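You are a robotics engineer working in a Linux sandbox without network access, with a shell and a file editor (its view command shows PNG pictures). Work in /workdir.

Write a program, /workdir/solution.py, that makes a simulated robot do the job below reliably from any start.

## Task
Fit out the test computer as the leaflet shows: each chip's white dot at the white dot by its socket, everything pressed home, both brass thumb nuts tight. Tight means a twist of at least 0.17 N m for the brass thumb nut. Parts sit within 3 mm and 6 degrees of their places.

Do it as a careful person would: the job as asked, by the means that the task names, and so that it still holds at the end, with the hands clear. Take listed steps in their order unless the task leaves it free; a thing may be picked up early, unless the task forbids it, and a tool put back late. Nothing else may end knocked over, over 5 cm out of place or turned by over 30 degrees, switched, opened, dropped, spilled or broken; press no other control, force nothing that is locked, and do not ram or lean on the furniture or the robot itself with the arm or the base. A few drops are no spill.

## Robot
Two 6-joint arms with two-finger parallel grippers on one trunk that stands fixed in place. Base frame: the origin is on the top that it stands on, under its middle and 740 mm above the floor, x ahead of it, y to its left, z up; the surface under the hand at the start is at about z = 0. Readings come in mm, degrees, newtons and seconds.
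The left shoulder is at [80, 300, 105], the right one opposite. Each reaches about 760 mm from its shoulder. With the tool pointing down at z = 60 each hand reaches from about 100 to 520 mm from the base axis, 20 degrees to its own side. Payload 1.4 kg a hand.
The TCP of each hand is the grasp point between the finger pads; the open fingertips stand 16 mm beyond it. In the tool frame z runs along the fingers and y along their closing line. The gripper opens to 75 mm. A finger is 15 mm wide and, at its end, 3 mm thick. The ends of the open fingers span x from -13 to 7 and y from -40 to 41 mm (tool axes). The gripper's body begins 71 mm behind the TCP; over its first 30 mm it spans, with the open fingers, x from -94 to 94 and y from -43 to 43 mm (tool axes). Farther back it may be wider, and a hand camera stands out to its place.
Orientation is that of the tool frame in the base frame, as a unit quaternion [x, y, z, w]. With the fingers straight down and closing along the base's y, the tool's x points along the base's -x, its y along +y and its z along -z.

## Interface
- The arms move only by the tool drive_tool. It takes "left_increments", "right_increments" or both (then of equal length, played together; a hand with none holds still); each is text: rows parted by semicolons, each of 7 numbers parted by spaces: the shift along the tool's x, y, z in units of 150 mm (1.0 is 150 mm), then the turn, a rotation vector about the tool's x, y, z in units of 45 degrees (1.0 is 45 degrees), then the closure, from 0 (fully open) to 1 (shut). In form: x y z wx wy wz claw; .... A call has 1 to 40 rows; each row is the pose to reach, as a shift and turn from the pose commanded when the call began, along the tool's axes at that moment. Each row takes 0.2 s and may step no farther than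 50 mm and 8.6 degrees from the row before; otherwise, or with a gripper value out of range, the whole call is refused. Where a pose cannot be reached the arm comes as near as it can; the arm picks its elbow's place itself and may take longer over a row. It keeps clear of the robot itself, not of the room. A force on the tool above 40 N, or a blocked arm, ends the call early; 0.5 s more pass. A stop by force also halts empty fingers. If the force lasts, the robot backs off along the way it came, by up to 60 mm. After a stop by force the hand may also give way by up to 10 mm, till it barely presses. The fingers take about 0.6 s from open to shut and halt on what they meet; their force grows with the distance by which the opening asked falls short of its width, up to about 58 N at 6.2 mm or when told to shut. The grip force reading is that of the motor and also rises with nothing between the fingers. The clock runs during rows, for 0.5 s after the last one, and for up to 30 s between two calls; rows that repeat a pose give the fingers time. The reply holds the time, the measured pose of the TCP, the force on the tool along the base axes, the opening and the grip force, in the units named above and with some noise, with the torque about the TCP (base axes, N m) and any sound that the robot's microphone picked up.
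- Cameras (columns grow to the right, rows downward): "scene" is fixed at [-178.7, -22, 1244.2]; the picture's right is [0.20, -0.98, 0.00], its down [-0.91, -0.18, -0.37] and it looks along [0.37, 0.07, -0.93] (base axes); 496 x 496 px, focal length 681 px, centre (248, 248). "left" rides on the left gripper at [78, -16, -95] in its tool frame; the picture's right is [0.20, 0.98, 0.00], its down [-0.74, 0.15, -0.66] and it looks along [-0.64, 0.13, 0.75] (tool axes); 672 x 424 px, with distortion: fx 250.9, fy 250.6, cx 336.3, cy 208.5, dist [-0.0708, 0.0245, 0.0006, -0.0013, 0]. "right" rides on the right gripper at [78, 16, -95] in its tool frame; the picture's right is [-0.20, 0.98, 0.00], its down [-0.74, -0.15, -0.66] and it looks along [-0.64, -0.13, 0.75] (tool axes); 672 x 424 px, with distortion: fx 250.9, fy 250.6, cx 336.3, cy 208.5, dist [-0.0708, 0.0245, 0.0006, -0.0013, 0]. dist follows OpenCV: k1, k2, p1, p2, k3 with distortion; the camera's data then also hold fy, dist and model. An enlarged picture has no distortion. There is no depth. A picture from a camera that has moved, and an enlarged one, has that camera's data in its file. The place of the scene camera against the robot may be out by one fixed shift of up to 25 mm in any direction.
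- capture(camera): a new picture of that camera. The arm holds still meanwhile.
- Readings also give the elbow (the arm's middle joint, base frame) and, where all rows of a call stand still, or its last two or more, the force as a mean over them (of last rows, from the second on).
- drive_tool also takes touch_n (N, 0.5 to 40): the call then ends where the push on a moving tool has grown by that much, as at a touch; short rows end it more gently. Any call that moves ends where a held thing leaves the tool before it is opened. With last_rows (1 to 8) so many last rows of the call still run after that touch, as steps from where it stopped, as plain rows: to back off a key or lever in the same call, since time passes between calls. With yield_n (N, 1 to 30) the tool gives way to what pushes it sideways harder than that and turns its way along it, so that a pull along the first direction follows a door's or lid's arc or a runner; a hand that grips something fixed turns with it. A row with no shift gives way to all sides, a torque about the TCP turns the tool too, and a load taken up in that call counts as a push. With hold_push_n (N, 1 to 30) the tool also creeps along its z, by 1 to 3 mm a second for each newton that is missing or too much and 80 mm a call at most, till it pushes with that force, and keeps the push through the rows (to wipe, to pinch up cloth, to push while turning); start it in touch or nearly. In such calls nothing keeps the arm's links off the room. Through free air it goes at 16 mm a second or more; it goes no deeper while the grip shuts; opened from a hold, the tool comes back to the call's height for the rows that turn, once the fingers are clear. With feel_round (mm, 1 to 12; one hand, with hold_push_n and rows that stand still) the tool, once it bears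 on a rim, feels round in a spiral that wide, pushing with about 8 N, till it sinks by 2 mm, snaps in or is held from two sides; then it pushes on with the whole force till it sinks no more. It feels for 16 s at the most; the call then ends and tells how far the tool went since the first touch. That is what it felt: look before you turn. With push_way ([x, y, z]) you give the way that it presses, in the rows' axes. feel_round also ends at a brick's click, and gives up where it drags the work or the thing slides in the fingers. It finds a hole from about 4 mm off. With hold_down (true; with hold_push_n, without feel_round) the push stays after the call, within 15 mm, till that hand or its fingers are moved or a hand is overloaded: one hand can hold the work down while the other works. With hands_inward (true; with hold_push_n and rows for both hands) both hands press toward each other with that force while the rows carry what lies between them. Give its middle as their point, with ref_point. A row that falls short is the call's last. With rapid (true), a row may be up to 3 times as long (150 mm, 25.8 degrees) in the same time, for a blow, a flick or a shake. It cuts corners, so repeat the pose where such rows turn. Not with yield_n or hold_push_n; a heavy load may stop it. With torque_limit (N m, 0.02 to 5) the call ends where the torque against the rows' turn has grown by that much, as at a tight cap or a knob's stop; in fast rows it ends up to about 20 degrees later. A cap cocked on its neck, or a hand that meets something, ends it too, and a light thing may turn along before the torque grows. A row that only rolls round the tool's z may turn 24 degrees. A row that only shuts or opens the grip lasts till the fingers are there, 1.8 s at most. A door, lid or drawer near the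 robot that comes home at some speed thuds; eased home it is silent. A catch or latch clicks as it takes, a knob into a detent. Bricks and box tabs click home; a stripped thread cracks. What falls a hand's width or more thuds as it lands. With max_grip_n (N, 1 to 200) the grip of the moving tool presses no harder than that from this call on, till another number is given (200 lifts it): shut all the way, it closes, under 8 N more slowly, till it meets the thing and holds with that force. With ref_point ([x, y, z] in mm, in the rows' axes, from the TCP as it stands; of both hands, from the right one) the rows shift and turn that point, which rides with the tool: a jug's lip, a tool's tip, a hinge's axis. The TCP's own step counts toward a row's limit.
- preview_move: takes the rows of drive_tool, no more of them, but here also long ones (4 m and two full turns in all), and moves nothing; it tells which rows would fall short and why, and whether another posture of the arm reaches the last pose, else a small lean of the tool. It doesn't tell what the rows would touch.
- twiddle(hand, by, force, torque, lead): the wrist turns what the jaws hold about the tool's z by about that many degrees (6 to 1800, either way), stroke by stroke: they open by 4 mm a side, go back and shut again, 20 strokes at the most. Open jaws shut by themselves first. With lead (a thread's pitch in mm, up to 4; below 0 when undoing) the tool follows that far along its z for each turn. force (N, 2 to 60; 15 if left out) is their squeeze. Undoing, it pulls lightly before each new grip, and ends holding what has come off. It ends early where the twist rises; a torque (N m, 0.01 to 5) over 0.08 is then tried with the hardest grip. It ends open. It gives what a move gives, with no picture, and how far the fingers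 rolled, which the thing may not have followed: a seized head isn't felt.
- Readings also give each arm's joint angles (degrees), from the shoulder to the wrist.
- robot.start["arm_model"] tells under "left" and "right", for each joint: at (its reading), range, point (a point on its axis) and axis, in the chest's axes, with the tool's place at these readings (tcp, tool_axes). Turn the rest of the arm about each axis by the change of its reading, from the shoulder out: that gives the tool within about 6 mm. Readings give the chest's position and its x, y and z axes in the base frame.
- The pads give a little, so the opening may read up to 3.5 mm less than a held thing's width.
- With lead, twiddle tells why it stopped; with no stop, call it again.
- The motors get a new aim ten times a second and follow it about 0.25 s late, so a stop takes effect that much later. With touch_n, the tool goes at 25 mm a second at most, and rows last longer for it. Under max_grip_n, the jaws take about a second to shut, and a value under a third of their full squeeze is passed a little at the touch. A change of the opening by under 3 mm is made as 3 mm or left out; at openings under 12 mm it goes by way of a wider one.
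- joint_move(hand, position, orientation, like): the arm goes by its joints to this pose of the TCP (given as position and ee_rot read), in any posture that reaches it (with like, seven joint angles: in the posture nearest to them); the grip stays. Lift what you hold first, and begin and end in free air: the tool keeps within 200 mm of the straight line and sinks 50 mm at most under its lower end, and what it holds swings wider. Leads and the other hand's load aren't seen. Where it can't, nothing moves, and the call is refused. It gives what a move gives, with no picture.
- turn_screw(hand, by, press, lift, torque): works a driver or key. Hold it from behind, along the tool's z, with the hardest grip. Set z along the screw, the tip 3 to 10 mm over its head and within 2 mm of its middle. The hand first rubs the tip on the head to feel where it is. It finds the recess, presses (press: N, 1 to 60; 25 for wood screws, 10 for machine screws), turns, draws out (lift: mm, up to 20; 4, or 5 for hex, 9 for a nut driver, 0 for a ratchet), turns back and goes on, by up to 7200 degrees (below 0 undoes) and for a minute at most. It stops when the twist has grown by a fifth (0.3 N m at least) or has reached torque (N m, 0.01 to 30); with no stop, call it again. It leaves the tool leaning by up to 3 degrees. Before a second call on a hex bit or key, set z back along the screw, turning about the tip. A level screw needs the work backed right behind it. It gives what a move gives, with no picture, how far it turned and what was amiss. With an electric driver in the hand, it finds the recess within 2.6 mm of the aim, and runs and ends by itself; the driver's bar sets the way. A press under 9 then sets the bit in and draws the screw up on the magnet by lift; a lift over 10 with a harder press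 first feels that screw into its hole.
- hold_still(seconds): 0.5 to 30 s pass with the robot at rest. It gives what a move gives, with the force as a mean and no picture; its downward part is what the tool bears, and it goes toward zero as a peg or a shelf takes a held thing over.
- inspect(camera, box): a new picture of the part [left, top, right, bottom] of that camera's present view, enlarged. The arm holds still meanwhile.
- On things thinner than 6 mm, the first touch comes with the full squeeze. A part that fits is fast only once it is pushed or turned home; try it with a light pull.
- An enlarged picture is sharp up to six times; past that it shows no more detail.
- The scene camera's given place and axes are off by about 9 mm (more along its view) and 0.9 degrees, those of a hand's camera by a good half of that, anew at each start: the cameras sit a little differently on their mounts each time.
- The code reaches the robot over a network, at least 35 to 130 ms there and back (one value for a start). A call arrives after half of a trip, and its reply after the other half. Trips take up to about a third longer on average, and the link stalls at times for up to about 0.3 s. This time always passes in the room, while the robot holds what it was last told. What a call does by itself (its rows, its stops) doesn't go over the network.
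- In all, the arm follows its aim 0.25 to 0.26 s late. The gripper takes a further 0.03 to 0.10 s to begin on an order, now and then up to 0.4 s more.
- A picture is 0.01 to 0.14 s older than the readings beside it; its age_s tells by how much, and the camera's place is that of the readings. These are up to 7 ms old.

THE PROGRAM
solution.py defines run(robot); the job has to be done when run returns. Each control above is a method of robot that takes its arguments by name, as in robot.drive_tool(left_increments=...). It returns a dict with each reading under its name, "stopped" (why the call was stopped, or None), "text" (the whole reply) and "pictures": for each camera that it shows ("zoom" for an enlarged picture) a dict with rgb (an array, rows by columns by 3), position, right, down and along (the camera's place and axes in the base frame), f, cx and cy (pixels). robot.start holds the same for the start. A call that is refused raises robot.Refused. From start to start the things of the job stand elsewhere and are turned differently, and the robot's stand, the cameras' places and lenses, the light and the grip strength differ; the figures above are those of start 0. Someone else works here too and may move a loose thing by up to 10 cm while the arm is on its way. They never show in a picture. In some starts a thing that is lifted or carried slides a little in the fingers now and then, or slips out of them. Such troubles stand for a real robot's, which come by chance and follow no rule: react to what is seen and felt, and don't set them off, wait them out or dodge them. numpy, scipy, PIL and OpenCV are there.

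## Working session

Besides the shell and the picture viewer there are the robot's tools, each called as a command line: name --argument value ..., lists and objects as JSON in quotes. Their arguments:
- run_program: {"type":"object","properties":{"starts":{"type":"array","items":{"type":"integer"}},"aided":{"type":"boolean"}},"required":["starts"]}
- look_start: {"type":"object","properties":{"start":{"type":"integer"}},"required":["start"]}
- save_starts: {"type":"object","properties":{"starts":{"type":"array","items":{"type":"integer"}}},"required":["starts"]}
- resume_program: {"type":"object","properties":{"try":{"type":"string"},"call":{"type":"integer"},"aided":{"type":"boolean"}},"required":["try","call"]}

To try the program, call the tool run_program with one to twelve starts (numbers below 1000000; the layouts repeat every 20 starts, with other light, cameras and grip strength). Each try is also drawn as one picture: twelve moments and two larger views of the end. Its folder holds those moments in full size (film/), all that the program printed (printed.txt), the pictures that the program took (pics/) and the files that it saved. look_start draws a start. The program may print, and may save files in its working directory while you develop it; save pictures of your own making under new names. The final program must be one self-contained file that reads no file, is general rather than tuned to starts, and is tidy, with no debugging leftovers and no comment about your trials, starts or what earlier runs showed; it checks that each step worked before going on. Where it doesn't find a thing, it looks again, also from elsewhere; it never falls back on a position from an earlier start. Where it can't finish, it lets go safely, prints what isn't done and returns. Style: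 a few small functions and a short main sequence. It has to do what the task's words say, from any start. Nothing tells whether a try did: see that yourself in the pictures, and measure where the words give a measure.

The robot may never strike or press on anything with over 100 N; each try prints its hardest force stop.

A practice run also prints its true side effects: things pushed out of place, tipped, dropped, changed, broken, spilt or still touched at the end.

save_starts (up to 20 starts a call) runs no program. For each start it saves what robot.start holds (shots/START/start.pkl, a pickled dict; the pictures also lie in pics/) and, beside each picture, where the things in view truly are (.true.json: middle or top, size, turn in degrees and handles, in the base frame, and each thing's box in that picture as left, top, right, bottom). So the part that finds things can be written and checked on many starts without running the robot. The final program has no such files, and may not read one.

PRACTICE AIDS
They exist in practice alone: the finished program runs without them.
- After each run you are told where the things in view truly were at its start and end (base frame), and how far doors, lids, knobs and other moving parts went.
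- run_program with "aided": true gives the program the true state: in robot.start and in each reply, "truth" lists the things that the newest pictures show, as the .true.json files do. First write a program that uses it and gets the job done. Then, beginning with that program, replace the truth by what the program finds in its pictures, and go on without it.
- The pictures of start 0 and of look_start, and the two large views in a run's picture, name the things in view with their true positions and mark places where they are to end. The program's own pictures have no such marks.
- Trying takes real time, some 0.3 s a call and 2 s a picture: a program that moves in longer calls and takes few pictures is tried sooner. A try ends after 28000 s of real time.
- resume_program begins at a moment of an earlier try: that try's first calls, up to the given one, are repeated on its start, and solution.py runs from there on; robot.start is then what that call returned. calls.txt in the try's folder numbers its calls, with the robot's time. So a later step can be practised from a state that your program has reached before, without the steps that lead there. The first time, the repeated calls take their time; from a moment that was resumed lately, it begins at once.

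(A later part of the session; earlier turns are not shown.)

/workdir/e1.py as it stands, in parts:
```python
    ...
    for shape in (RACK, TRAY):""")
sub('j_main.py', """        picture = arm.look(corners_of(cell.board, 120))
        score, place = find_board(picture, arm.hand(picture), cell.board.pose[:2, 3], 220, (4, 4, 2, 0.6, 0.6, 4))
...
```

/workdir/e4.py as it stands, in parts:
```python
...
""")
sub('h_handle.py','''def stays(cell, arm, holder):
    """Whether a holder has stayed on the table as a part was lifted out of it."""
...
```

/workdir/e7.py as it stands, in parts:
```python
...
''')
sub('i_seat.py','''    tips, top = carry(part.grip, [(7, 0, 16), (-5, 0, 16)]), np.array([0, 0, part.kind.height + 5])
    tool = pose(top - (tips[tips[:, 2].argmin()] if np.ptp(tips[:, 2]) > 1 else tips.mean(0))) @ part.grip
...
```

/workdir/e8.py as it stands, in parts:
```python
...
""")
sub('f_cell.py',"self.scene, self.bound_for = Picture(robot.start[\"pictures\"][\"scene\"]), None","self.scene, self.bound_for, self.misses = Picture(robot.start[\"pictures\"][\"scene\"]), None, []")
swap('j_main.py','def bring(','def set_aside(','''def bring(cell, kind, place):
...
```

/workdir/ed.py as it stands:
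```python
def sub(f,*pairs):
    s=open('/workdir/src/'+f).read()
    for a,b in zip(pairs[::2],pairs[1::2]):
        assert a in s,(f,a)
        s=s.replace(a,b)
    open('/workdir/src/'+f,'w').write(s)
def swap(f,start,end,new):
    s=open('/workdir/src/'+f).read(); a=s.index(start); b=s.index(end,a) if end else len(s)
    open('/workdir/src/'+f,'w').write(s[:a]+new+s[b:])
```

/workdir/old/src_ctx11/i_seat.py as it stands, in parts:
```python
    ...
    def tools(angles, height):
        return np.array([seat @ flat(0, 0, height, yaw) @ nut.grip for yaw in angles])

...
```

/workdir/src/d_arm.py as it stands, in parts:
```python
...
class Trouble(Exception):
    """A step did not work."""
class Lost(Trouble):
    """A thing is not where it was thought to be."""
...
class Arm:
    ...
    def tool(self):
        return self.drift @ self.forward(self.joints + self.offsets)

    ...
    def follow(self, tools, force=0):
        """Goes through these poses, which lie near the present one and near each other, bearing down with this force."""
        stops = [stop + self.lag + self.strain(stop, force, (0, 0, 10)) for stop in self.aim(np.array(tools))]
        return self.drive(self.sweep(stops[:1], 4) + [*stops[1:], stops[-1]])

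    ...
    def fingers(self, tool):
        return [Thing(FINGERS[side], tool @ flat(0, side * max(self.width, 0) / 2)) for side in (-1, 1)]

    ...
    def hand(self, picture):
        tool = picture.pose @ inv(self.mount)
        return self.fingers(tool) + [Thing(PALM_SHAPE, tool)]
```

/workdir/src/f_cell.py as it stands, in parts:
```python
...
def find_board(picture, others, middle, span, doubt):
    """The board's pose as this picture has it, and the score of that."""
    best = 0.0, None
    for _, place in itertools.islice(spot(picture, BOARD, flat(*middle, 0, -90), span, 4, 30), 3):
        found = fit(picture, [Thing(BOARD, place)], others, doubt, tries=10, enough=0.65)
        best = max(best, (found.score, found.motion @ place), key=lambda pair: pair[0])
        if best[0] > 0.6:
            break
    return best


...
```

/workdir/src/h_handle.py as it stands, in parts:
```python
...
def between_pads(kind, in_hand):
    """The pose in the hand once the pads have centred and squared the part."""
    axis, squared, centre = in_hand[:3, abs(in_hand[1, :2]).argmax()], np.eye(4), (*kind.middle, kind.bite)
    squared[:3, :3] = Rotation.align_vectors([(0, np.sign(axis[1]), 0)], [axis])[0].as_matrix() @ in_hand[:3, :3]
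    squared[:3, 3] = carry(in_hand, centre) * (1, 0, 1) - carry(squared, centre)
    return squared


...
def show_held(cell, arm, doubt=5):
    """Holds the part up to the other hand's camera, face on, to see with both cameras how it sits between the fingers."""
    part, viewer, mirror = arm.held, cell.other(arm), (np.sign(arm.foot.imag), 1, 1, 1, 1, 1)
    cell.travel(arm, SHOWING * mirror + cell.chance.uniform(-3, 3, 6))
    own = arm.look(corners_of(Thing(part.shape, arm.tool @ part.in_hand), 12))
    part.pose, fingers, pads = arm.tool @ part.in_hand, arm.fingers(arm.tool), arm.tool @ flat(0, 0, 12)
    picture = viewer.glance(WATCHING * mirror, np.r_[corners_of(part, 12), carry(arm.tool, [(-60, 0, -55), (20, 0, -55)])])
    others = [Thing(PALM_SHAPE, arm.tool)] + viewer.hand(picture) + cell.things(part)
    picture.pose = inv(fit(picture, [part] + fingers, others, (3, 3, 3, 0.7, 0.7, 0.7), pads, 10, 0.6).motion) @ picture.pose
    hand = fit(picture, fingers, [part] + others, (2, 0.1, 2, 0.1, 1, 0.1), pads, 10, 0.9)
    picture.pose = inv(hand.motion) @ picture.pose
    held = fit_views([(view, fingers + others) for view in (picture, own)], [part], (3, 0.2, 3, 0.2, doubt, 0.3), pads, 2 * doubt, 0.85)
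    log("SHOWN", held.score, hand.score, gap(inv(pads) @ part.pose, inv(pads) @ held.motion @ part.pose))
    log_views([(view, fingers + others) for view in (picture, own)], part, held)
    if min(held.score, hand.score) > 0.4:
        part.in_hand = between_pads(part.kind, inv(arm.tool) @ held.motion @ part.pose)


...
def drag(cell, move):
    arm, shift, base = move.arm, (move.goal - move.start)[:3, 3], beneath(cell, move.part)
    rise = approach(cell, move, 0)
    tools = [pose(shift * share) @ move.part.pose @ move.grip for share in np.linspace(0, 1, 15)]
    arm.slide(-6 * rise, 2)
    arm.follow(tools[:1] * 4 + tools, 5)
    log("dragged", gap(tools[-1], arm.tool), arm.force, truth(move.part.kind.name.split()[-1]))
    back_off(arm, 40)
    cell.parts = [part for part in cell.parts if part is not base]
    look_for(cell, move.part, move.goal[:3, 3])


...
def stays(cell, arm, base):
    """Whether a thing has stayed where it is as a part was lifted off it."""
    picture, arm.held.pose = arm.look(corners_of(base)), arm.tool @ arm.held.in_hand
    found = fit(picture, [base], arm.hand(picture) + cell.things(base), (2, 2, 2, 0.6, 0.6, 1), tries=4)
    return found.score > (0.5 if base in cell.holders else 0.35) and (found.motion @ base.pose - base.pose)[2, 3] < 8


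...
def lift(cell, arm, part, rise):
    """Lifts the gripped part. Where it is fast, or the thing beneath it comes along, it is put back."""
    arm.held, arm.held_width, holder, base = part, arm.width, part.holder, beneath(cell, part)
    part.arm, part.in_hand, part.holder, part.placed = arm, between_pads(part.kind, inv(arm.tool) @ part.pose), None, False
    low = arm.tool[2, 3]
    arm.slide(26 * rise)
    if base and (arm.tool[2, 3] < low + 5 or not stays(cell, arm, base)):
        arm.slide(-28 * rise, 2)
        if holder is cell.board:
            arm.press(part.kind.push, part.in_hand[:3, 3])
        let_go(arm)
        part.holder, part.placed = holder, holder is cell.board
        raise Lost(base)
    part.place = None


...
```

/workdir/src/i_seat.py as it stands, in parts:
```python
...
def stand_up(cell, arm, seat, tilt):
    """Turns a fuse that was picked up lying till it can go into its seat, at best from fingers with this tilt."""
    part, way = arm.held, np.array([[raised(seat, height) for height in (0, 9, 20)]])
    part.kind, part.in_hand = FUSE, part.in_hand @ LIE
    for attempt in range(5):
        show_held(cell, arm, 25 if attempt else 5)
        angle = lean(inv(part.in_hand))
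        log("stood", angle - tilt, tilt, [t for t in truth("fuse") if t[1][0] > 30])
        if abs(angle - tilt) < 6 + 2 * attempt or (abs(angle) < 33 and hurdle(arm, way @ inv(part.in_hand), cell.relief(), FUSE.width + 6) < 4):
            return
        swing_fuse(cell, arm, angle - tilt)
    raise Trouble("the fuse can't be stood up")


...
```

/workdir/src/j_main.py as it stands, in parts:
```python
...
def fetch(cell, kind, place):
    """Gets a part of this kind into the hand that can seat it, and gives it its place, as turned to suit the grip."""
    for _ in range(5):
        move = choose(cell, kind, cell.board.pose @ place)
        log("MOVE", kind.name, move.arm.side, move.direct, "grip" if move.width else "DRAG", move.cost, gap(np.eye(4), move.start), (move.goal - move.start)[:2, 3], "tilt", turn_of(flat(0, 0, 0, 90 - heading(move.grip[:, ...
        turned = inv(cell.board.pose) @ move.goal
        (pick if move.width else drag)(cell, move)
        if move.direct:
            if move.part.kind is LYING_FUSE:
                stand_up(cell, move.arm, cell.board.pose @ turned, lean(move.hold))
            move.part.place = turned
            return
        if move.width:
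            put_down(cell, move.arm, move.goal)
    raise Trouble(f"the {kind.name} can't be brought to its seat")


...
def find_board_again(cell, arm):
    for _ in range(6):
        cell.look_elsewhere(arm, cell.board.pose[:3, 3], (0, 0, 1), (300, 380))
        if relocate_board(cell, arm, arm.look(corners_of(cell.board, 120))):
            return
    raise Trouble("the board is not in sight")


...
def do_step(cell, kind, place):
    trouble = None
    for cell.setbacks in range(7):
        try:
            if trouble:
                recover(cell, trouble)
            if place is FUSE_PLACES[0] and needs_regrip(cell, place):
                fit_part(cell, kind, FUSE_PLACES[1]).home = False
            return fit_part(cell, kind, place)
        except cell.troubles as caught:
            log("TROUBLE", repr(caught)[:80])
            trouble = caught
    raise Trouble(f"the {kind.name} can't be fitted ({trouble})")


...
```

```bash
cd /workdir && python - <<'E'
from ed import *
sub('f_cell.py',
'''    """The board's pose as this picture has it, and the score of that."""''',
'''    """The board's pose as this picture has it, and the score of that. A pose that shows little of the board counts less."""''',
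'''        best = max(best, (found.score, found.motion @ place), key=lambda pair: pair[0])''',
'''        best = max(best, (found.score * min(found.count / 200, 1), found.motion @ place), key=lambda pair: pair[0])''')
sub('h_handle.py',
'''    if base and (arm.tool[2, 3] < low + 5 or not stays(cell, arm, base)):''',
'''    if arm.tool[2, 3] < low + 5 or (base and not stays(cell, arm, base)):''',
'''        raise Lost(base)
    part.place = None''','''        raise Lost(base or part)
    part.place = None''',
'''    """Holds the part up to the other hand's camera, face on, to see with both cameras how it sits between the fingers."""''',
'''    """Holds the part up to the other hand's camera, face on, to see with both cameras how it sits between the fingers.
    Tells whether that could be made out."""''',
'''    if min(held.score, hand.score) > 0.4:
        part.in_hand = between_pads(part.kind, inv(arm.tool) @ held.motion @ part.pose)
''','''    clear = min(held.score, hand.score) > 0.4
    if clear:
        part.in_hand = between_pads(part.kind, inv(arm.tool) @ held.motion @ part.pose)
    return clear
''',
'''    arm.follow(tools[:1] * 4 + tools, 5)''','''    arm.follow(tools[:1] * 4 + tools, 10 if move.part.kind is SINK else 5)''')
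sub('i_seat.py',
'''        show_held(cell, arm, 25 if attempt else 5)
''','''        if not any(show_held(cell, arm, doubt) for doubt in (25 if attempt else 5, 25)):
            raise Trouble("the fuse does not sit well in the fingers")
''')
sub('j_main.py','''    for _ in range(5):
        move = choose''','''    for _ in range(6):
        move = choose''','''    for cell.setbacks in range(7):''','''    for cell.setbacks in range(9):''')
E
python -c "import core"; cat src/g_survey.py | sed -n 1,245p
```

```text
# ---------------------------------------------------------------- finding things

AREA = np.array([(u, v, 0) for u in range(-385, 386, 35) for v in range(-370, 191, 35)])
LOOKOUTS = np.array([(swing, *bend, pitch, yaw, roll) for swing, bend, pitch, yaw, roll in itertools.product(
    range(-140, 141, 20), ((-20, 85), (-15, 120), (0, 90), (15, 90), (25, 60), (35, 60)), (35, 60, 83), (70, 90, 110), (-100, -50, 0, 50, 100))])


def fitted_as(part):
    return FUSE if part.kind is LYING_FUSE else part.kind


def missing(cell):
    """The holders and kinds of parts that are yet to be found."""
    wanted = Counter(kind for kind, _ in SEATS) - Counter(map(fitted_as, cell.parts))
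    return [shape for shape in (TRAY, RACK) if all(holder.shape is not shape for holder in cell.holders)] + list(wanted.elements())


def in_view(arm, cameras, points):
    """For each camera pose and point, from 0 to 1: how well the point shows past the fingers."""
    offsets = points - cameras[:, None, :3, 3]
    x, y, z = np.moveaxis(offsets @ cameras[:, :3, :3], -1, 0)
    distance, (wide, high) = norm(offsets, axis=2), arm.lens.centre / arm.lens.f * 0.9
    shown = (abs(x) < wide * z) & (abs(y) < high * z) & ((y < -0.15 * z) | (abs(x) > 0.8 * z))
    return shown * np.clip((520 - distance) / 120, 0, 1) * np.clip(-offsets[..., 2] / distance / 0.2 - 2.8, 0, 1)


def resting(relief, part, eye):
    """The poses along the line of sight in which a part would rest on what is there, the nearest to this one first."""
    ray = part.pose[:3, 3] - eye
    shifts = np.outer(np.arange(-25, 25, 0.25), ray / -ray[2])
    sunk = np.r_[False, relief.intrusion(carry(part.pose, part.kind.skin) + shifts[1:, None], 0) > 0.3, True]
    return [pose(shift) @ part.pose for shift in sorted(shifts[np.diff(sunk.astype(int)) > 0], key=norm)]


def alone(relief, part):
    """Whether a part lies on the table, with nothing beside it that it could lean on."""
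    return part.pose[2, 3] < 1 and relief.intrusion(carry(raised(part.pose, -part.pose[2, 3]), part.kind.skin), 1) <= MARGINS[1] + 2


def admit(cell, part):
    """Adds a part to the known ones, if such a one is missing and there is room for it."""
    if fitted_as(part) in missing(cell) and all(within(part, other, (0.5, 0.5, -1)).mean() < 0.1 for other in cell.parts):
        log("FOUND", part.kind.name, "stock" if part.holder else "loose", gap(np.eye(4), inv(part.holder.pose) @ part.pose if part.holder else part.pose))
        cell.parts.append(part)


def middle_of(kind):
    return pose(kind.shape.bounds[0].mean(0))


def in_full_view(arm, picture, part):
    pixels = picture.pixels(carry(part.pose, part.kind.skin))
    return np.mean(picture.holds(pixels) & (cast(picture, pixels, arm.hand(picture))[2] < 0)) > 0.93


def fit_holder(cell, arm, holder, doubt):
    picture = arm.look(corners_of(holder, 3 * doubt))
    found = fit(picture, [holder, Thing(COVER[holder.shape], holder.pose)], arm.hand(picture) + cell.things(holder),
                (doubt, doubt, 0.5, 0.3, 0.3, doubt * 0.6), tries=10, enough=0.8)
    return picture, found


def find_holder(cell, arm, holder, least):
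    _, found = fit_holder(cell, arm, holder, 7)
    if found.score > least and found.count > 150:
        cell.shift(holder, found.motion)
        cell.holders.append(holder)


def find_stock(cell, arm, holder, least):
    """Looks for the missing parts in the places that this holder has for them."""
    picture, found = fit_holder(cell, arm, holder, 3)
    if found.score < 0.65 or found.count < 100:
        return
    picture.pose = cell.shift(holder, found.motion) @ inv(found.motion) @ picture.pose
    others, wanted = arm.hand(picture) + cell.things(), missing(cell)
    guesses = [Part(kind, holder.pose @ place, holder) for kind, place in STOCK[holder.shape] if kind in wanted]
    fits = [(fit(picture, [part], others, PLAY[holder.shape]), part) for part in guesses if in_full_view(arm, picture, part)]
    for found, part in sorted(fits, key=lambda pair: -pair[0].score):
        part.pose = found.motion @ part.pose
        if found.score > least and found.count > 40 and right_colour(picture, part, arm.hand(picture) + cell.things()):
            log("score", part.kind.name, found.score, found.count)
            admit(cell, part)


def fit_loose(cell, arm, picture, part, guesses):
    """Gives the part the pose that fits best, from guesses with their doubt and its frame, either way round.
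    Where they fit nearly as well, one that lies level goes first.

    Tells the score, and by how much the other way round falls short of it."""
    others, middle, ways = arm.hand(picture) + cell.things(part), middle_of(part.kind), []
    for turn in (0, 180) if part.kind in (LYING_FUSE, *CHIPS) else (0,):
        fits = []
        for guess, doubt, frame in guesses:
            guess = guess @ middle @ flat(0, 0, 0, turn) @ inv(middle)
            found = fit(picture, [Thing(part.shape, guess)], others, doubt, frame, 8, 0.85)
            fits.append((found.score * (found.count > 25), found.motion @ guess, 0.12 * (doubt[3] < 1)))
        ways.append(max(fits, key=lambda way: way[0] + way[2]))
    score, part.pose, _ = max(ways, key=lambda way: way[0] + way[2])
    log("score", part.kind.name, [round(way[0], 2) for way in ways], gap(np.eye(4), part.pose))
    return score * right_colour(picture, part, others), abs(ways[0][0] - (ways[1][0] if ways[1:] else 0))


def find_loose(cell, arm, part, least):
    """Looks closely at a place where a part may lie: flat on the table, else on or against another thing."""
    picture, relief, middle = arm.look(corners_of(part, 15)), Relief(cell.things()), middle_of(part.kind)
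    span, part.seen_from = 0.6 * np.ptp(part.kind.skin, axis=0).max() + 15, picture.pose[:3, 3]
    _, part.pose = next(spot(picture, part.shape, part.pose @ flat(*middle[:2, 3]), span, 0.7), (0, part.pose))
    if in_full_view(arm, picture, part):
        guesses = [(guess, (3, 3, 3, *[0.5 if alone(relief, Part(part.kind, guess)) else 12] * 2, 6), guess @ middle)
                   for guess in resting(relief, part, part.seen_from)[:3]]
        if fit_loose(cell, arm, picture, part, guesses)[0] > least - 0.2:
            part.pose = resting(relief, part, part.seen_from)[0]
            admit(cell, part)


def parallax(part, eyes):
    """The sine of the angle between the first line of sight to a part and those from these places."""
    first, rays = part.seen_from - part.pose[:3, 3], eyes - part.pose[:3, 3]
    return norm(np.cross(first, rays), axis=-1) / norm(first) / norm(rays, axis=-1)


def confirm(cell, arm, part, least):
    """A second look at a loose part, from elsewhere, tells how far off along the first line of sight it lies."""
    picture, middle, relief = arm.look(corners_of(part, 15)), middle_of(part.kind), Relief(cell.things(part))
    if not in_full_view(arm, picture, part):
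        return
    centre, level = (part.pose @ middle)[:3, 3], alone(relief, part)
    lying = resting(relief, Part(part.kind, flat(*centre, heading(part.pose[:, 0])) @ inv(middle)), part.seen_from)[0]
    frame = pose(centre, Rotation.align_vectors([part.seen_from - centre], [(0, 0, 1)])[0].as_rotvec(degrees=True))
    guesses = [(lying, (4, 4, 2, 0.5, 0.5, 4), lying @ middle)] + [(part.pose, (1.5, 1.5, 7, 8, 8, 8), frame)] * (not level)
    score, lead = fit_loose(cell, arm, picture, part, guesses)
    if score < least - 0.25:
        log("DROPPED", part.kind.name)
        cell.parts.remove(part)
        return
    rest = resting(relief, part, picture.pose[:3, 3])[0]
    if level or part.pose[2, 3] < 0 or abs(part.pose[2, 3] - rest[2, 3]) < (4.5 if part.pose[2, 2] > 0.999 else 2.5):
        part.pose = rest
    part.seen_from = None if lead > 0.1 else picture.pose[:3, 3]
    log("CONFIRMED", part.kind.name, level, gap(np.eye(4), part.pose))


def candidates(cell, arm, picture, shape, turn):
    """Likely places on the table that no known thing accounts for."""
    screens = arm.hand(picture) + [Thing(ROOM, cell.board.pose), Thing(STANDS, np.eye(4))]
    for score, place in itertools.islice(spot(picture, shape, cell.board.pose @ flat(0, -90), 480, 2, turn), 30):
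        middle = carry(place, shape.bounds[0].mean(0))
        near = norm(carry(cell.board.pose, AREA) - middle, axis=1).min() < 35 and norm(middle - picture.pose[:3, 3]) < 520
        _, paint, (seen,) = cast(picture, picture.pixels(middle[None]), screens + cell.things())
        on_top = seen >= len(screens) and score > 0.3 and likeness(np.log(paint[0, :3] + DARK), shape.paints[0]) < 0.3
        if score > 0.15 and near and (seen < 0 or on_top):
            log("candidate", score, middle, seen)
            yield place


def unsure(cell):
    return [part for part in cell.parts if part.seen_from is not None]


def lacking(cell):
    """The known holders that may hold a missing part."""
    return [holder for holder in cell.holders if any(kind in missing(cell) for kind, _ in STOCK[holder.shape])]


def relocate_board(cell, arm, picture):
    """Looks for the board in this picture, round where it was. Tells whether it is found."""
    score, place = find_board(picture, arm.hand(picture), cell.board.pose[:2, 3], 220, (4, 4, 2, 0.6, 0.6, 4))
    if score > 0.45:
        cell.shift(cell.board, place @ inv(cell.board.pose))
    return score > 0.45


def search(cell, arm, least):
    """Looks for all that is missing in the present view; a fit has to have about the least score."""
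    picture = arm.view([0, 0, *map(int, arm.lens.size)])
    found = fit(picture, [cell.board], arm.hand(picture) + cell.things(cell.board), (2, 2, 2, 0.7, 0.7, 0.7), picture.pose, 4)
    if found.score > 0.5 and found.count > 60:
        arm.drift, picture.pose = inv(found.motion) @ arm.drift, inv(found.motion) @ picture.pose
    elif found.score < 0.3 and found.count > 200:
        relocate_board(cell, arm, picture)
    for shape in (RACK, TRAY):
        for place in itertools.islice(candidates(cell, arm, picture, shape, 45), 3 * (shape in missing(cell))):
            if shape in missing(cell):
                find_holder(cell, arm, Thing(shape, place), least)
    for holder in cell.holders:
        shown = in_view(arm, picture.pose[None], carry(holder.pose, holder.shape.points[::20])).mean()
        if shown > 0.3:
            find_stock(cell, arm, holder, least)
        if shown > 0.7:
            cell.searched.add(holder.shape)
    for part in unsure(cell):
        if in_view(arm, picture.pose[None], part.pose[None, :3, 3]) > 0.7 and parallax(part, picture.pose[:3, 3]) > 0.3:
            confirm(cell, arm, part, least)
    for part in cell.dropped:
        if fitted_as(part) in missing(cell) and in_view(arm, picture.pose[None], part.pose[None, :3, 3]) > 0.7:
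            find_loose(cell, arm, Part(part.kind, part.pose), least)
    for kind in (BAR, SINK, NUT, FUSE, *CHIPS * (TRAY in cell.searched)):
        loose = LYING_FUSE if kind is FUSE else kind
        for place in itertools.islice(candidates(cell, arm, picture, loose.shape, 90), 3 * (kind in missing(cell))):
            if kind in missing(cell):
                find_loose(cell, arm, Part(loose, place), least)


def survey(cell, enough, around):
    """Looks over the table from one place after another, first around this point, till enough() holds."""
    points = carry(cell.board.pose, AREA)
    need = 0.1 + np.exp(-(norm(points - around, axis=1) / 250) ** 2)
    lookouts = list(itertools.product(cell.arms, LOOKOUTS))
    cameras = np.concatenate([arm.forward(LOOKOUTS) @ arm.mount for arm in cell.arms])
    views, eyes, fresh = in_view(cell.arms[0], cameras, points), cameras[:, :3, 3], np.ones(len(cameras))
    for count in range(20):
        if enough() and not unsure(cell):
            return
        focus = sum(0.8 ** count * (norm(points - holder.pose[:3, 3], axis=1) < 100) for holder in lacking(cell))
        merit = views @ (need + focus) * (not enough())
        for part in unsure(cell):
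            shown = in_view(cell.arms[0], cameras, corners_of(part, 15)).min(1) * np.clip(parallax(part, eyes) / 0.15 - 2, 0, 1)
            merit += shown * 2000 / norm(eyes - part.pose[:3, 3], axis=1)
        merit *= fresh * np.repeat((1, 0.7) if cell.active.side == "right" else (1, 0.4), len(LOOKOUTS))
        relief = cell.relief()
        best = next(k for k in np.argsort(-merit) if intrusion(lookouts[k][0], lookouts[k][1][None], relief, OPENING, wide=True)[0] == 0)
        arm, joints = lookouts[best]
        fresh *= 1 - np.exp(-(norm(eyes - eyes[best], axis=1) / 30) ** 2)
        cell.take_up(arm)
        if cell.try_travel(arm, joints):
            log("LOOKOUT", arm.side, joints)
            search(cell, arm, max(0.8 - 0.02 * count, 0.6))
            need *= 1 - 0.75 * views[best]


def fallen(cell, part):
    """A part as it would lie, had it fallen straight down."""
    kind, spot_below = LYING_FUSE if part.kind is FUSE else part.kind, flat(*part.pose[:2, 3], 0, heading(part.pose[:, 0]))
    return Part(kind, raised(spot_below, Relief(cell.things()).intrusion(carry(spot_below, kind.skin), 0)))


def look_for(cell, gone, around):
    """Forgets where a thing was, with all that was in it, and finds whatever is missing."""
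    cell.parts = [part for part in cell.parts if gone is None or gone not in (part, part.holder)]
    cell.holders = [holder for holder in cell.holders if holder is not gone]
    cell.dropped = [fallen(cell, gone)] if isinstance(gone, Part) and gone.arm and gone.kind not in (MEMORY, *CARDS) else []
    survey(cell, lambda: not missing(cell), around)
```

```bash
cd /workdir && cp old/sol_full.py solution.py && python -c "import core" && cat solution.py && ls runs | tail -3 && wc -l src/*
```

```text
import sys; sys.path.insert(0,'/workdir')
from dev import *
RESUME=None
def body(robot):
    if RESUME: cell=resume(robot,*RESUME)
    else: cell=Cell(robot); set_up(cell); checkpoint()
    done=sum(p.home for p in cell.parts)
    try:
        for k,(kind,place) in list(enumerate(SEATS))[done:]:
            log('STEP',k,kind.name); do_step(cell,kind,place); checkpoint(); done=k+1
    except Trouble as e: print('stopped',e); log('STOPPED',e)
    finally: print('steps done',done)
    stand_back(cell)
def run(robot): harness(robot,body)
080_start175
080_start176
080_start191
   118 src/a_geom.py
   145 src/b_models.py
   257 src/c_vision.py
   236 src/d_arm.py
   134 src/e_plan.py
   186 src/f_cell.py
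   245 src/g_survey.py
   396 src/h_handle.py
   262 src/i_seat.py
   164 src/j_main.py
  2143 total
```

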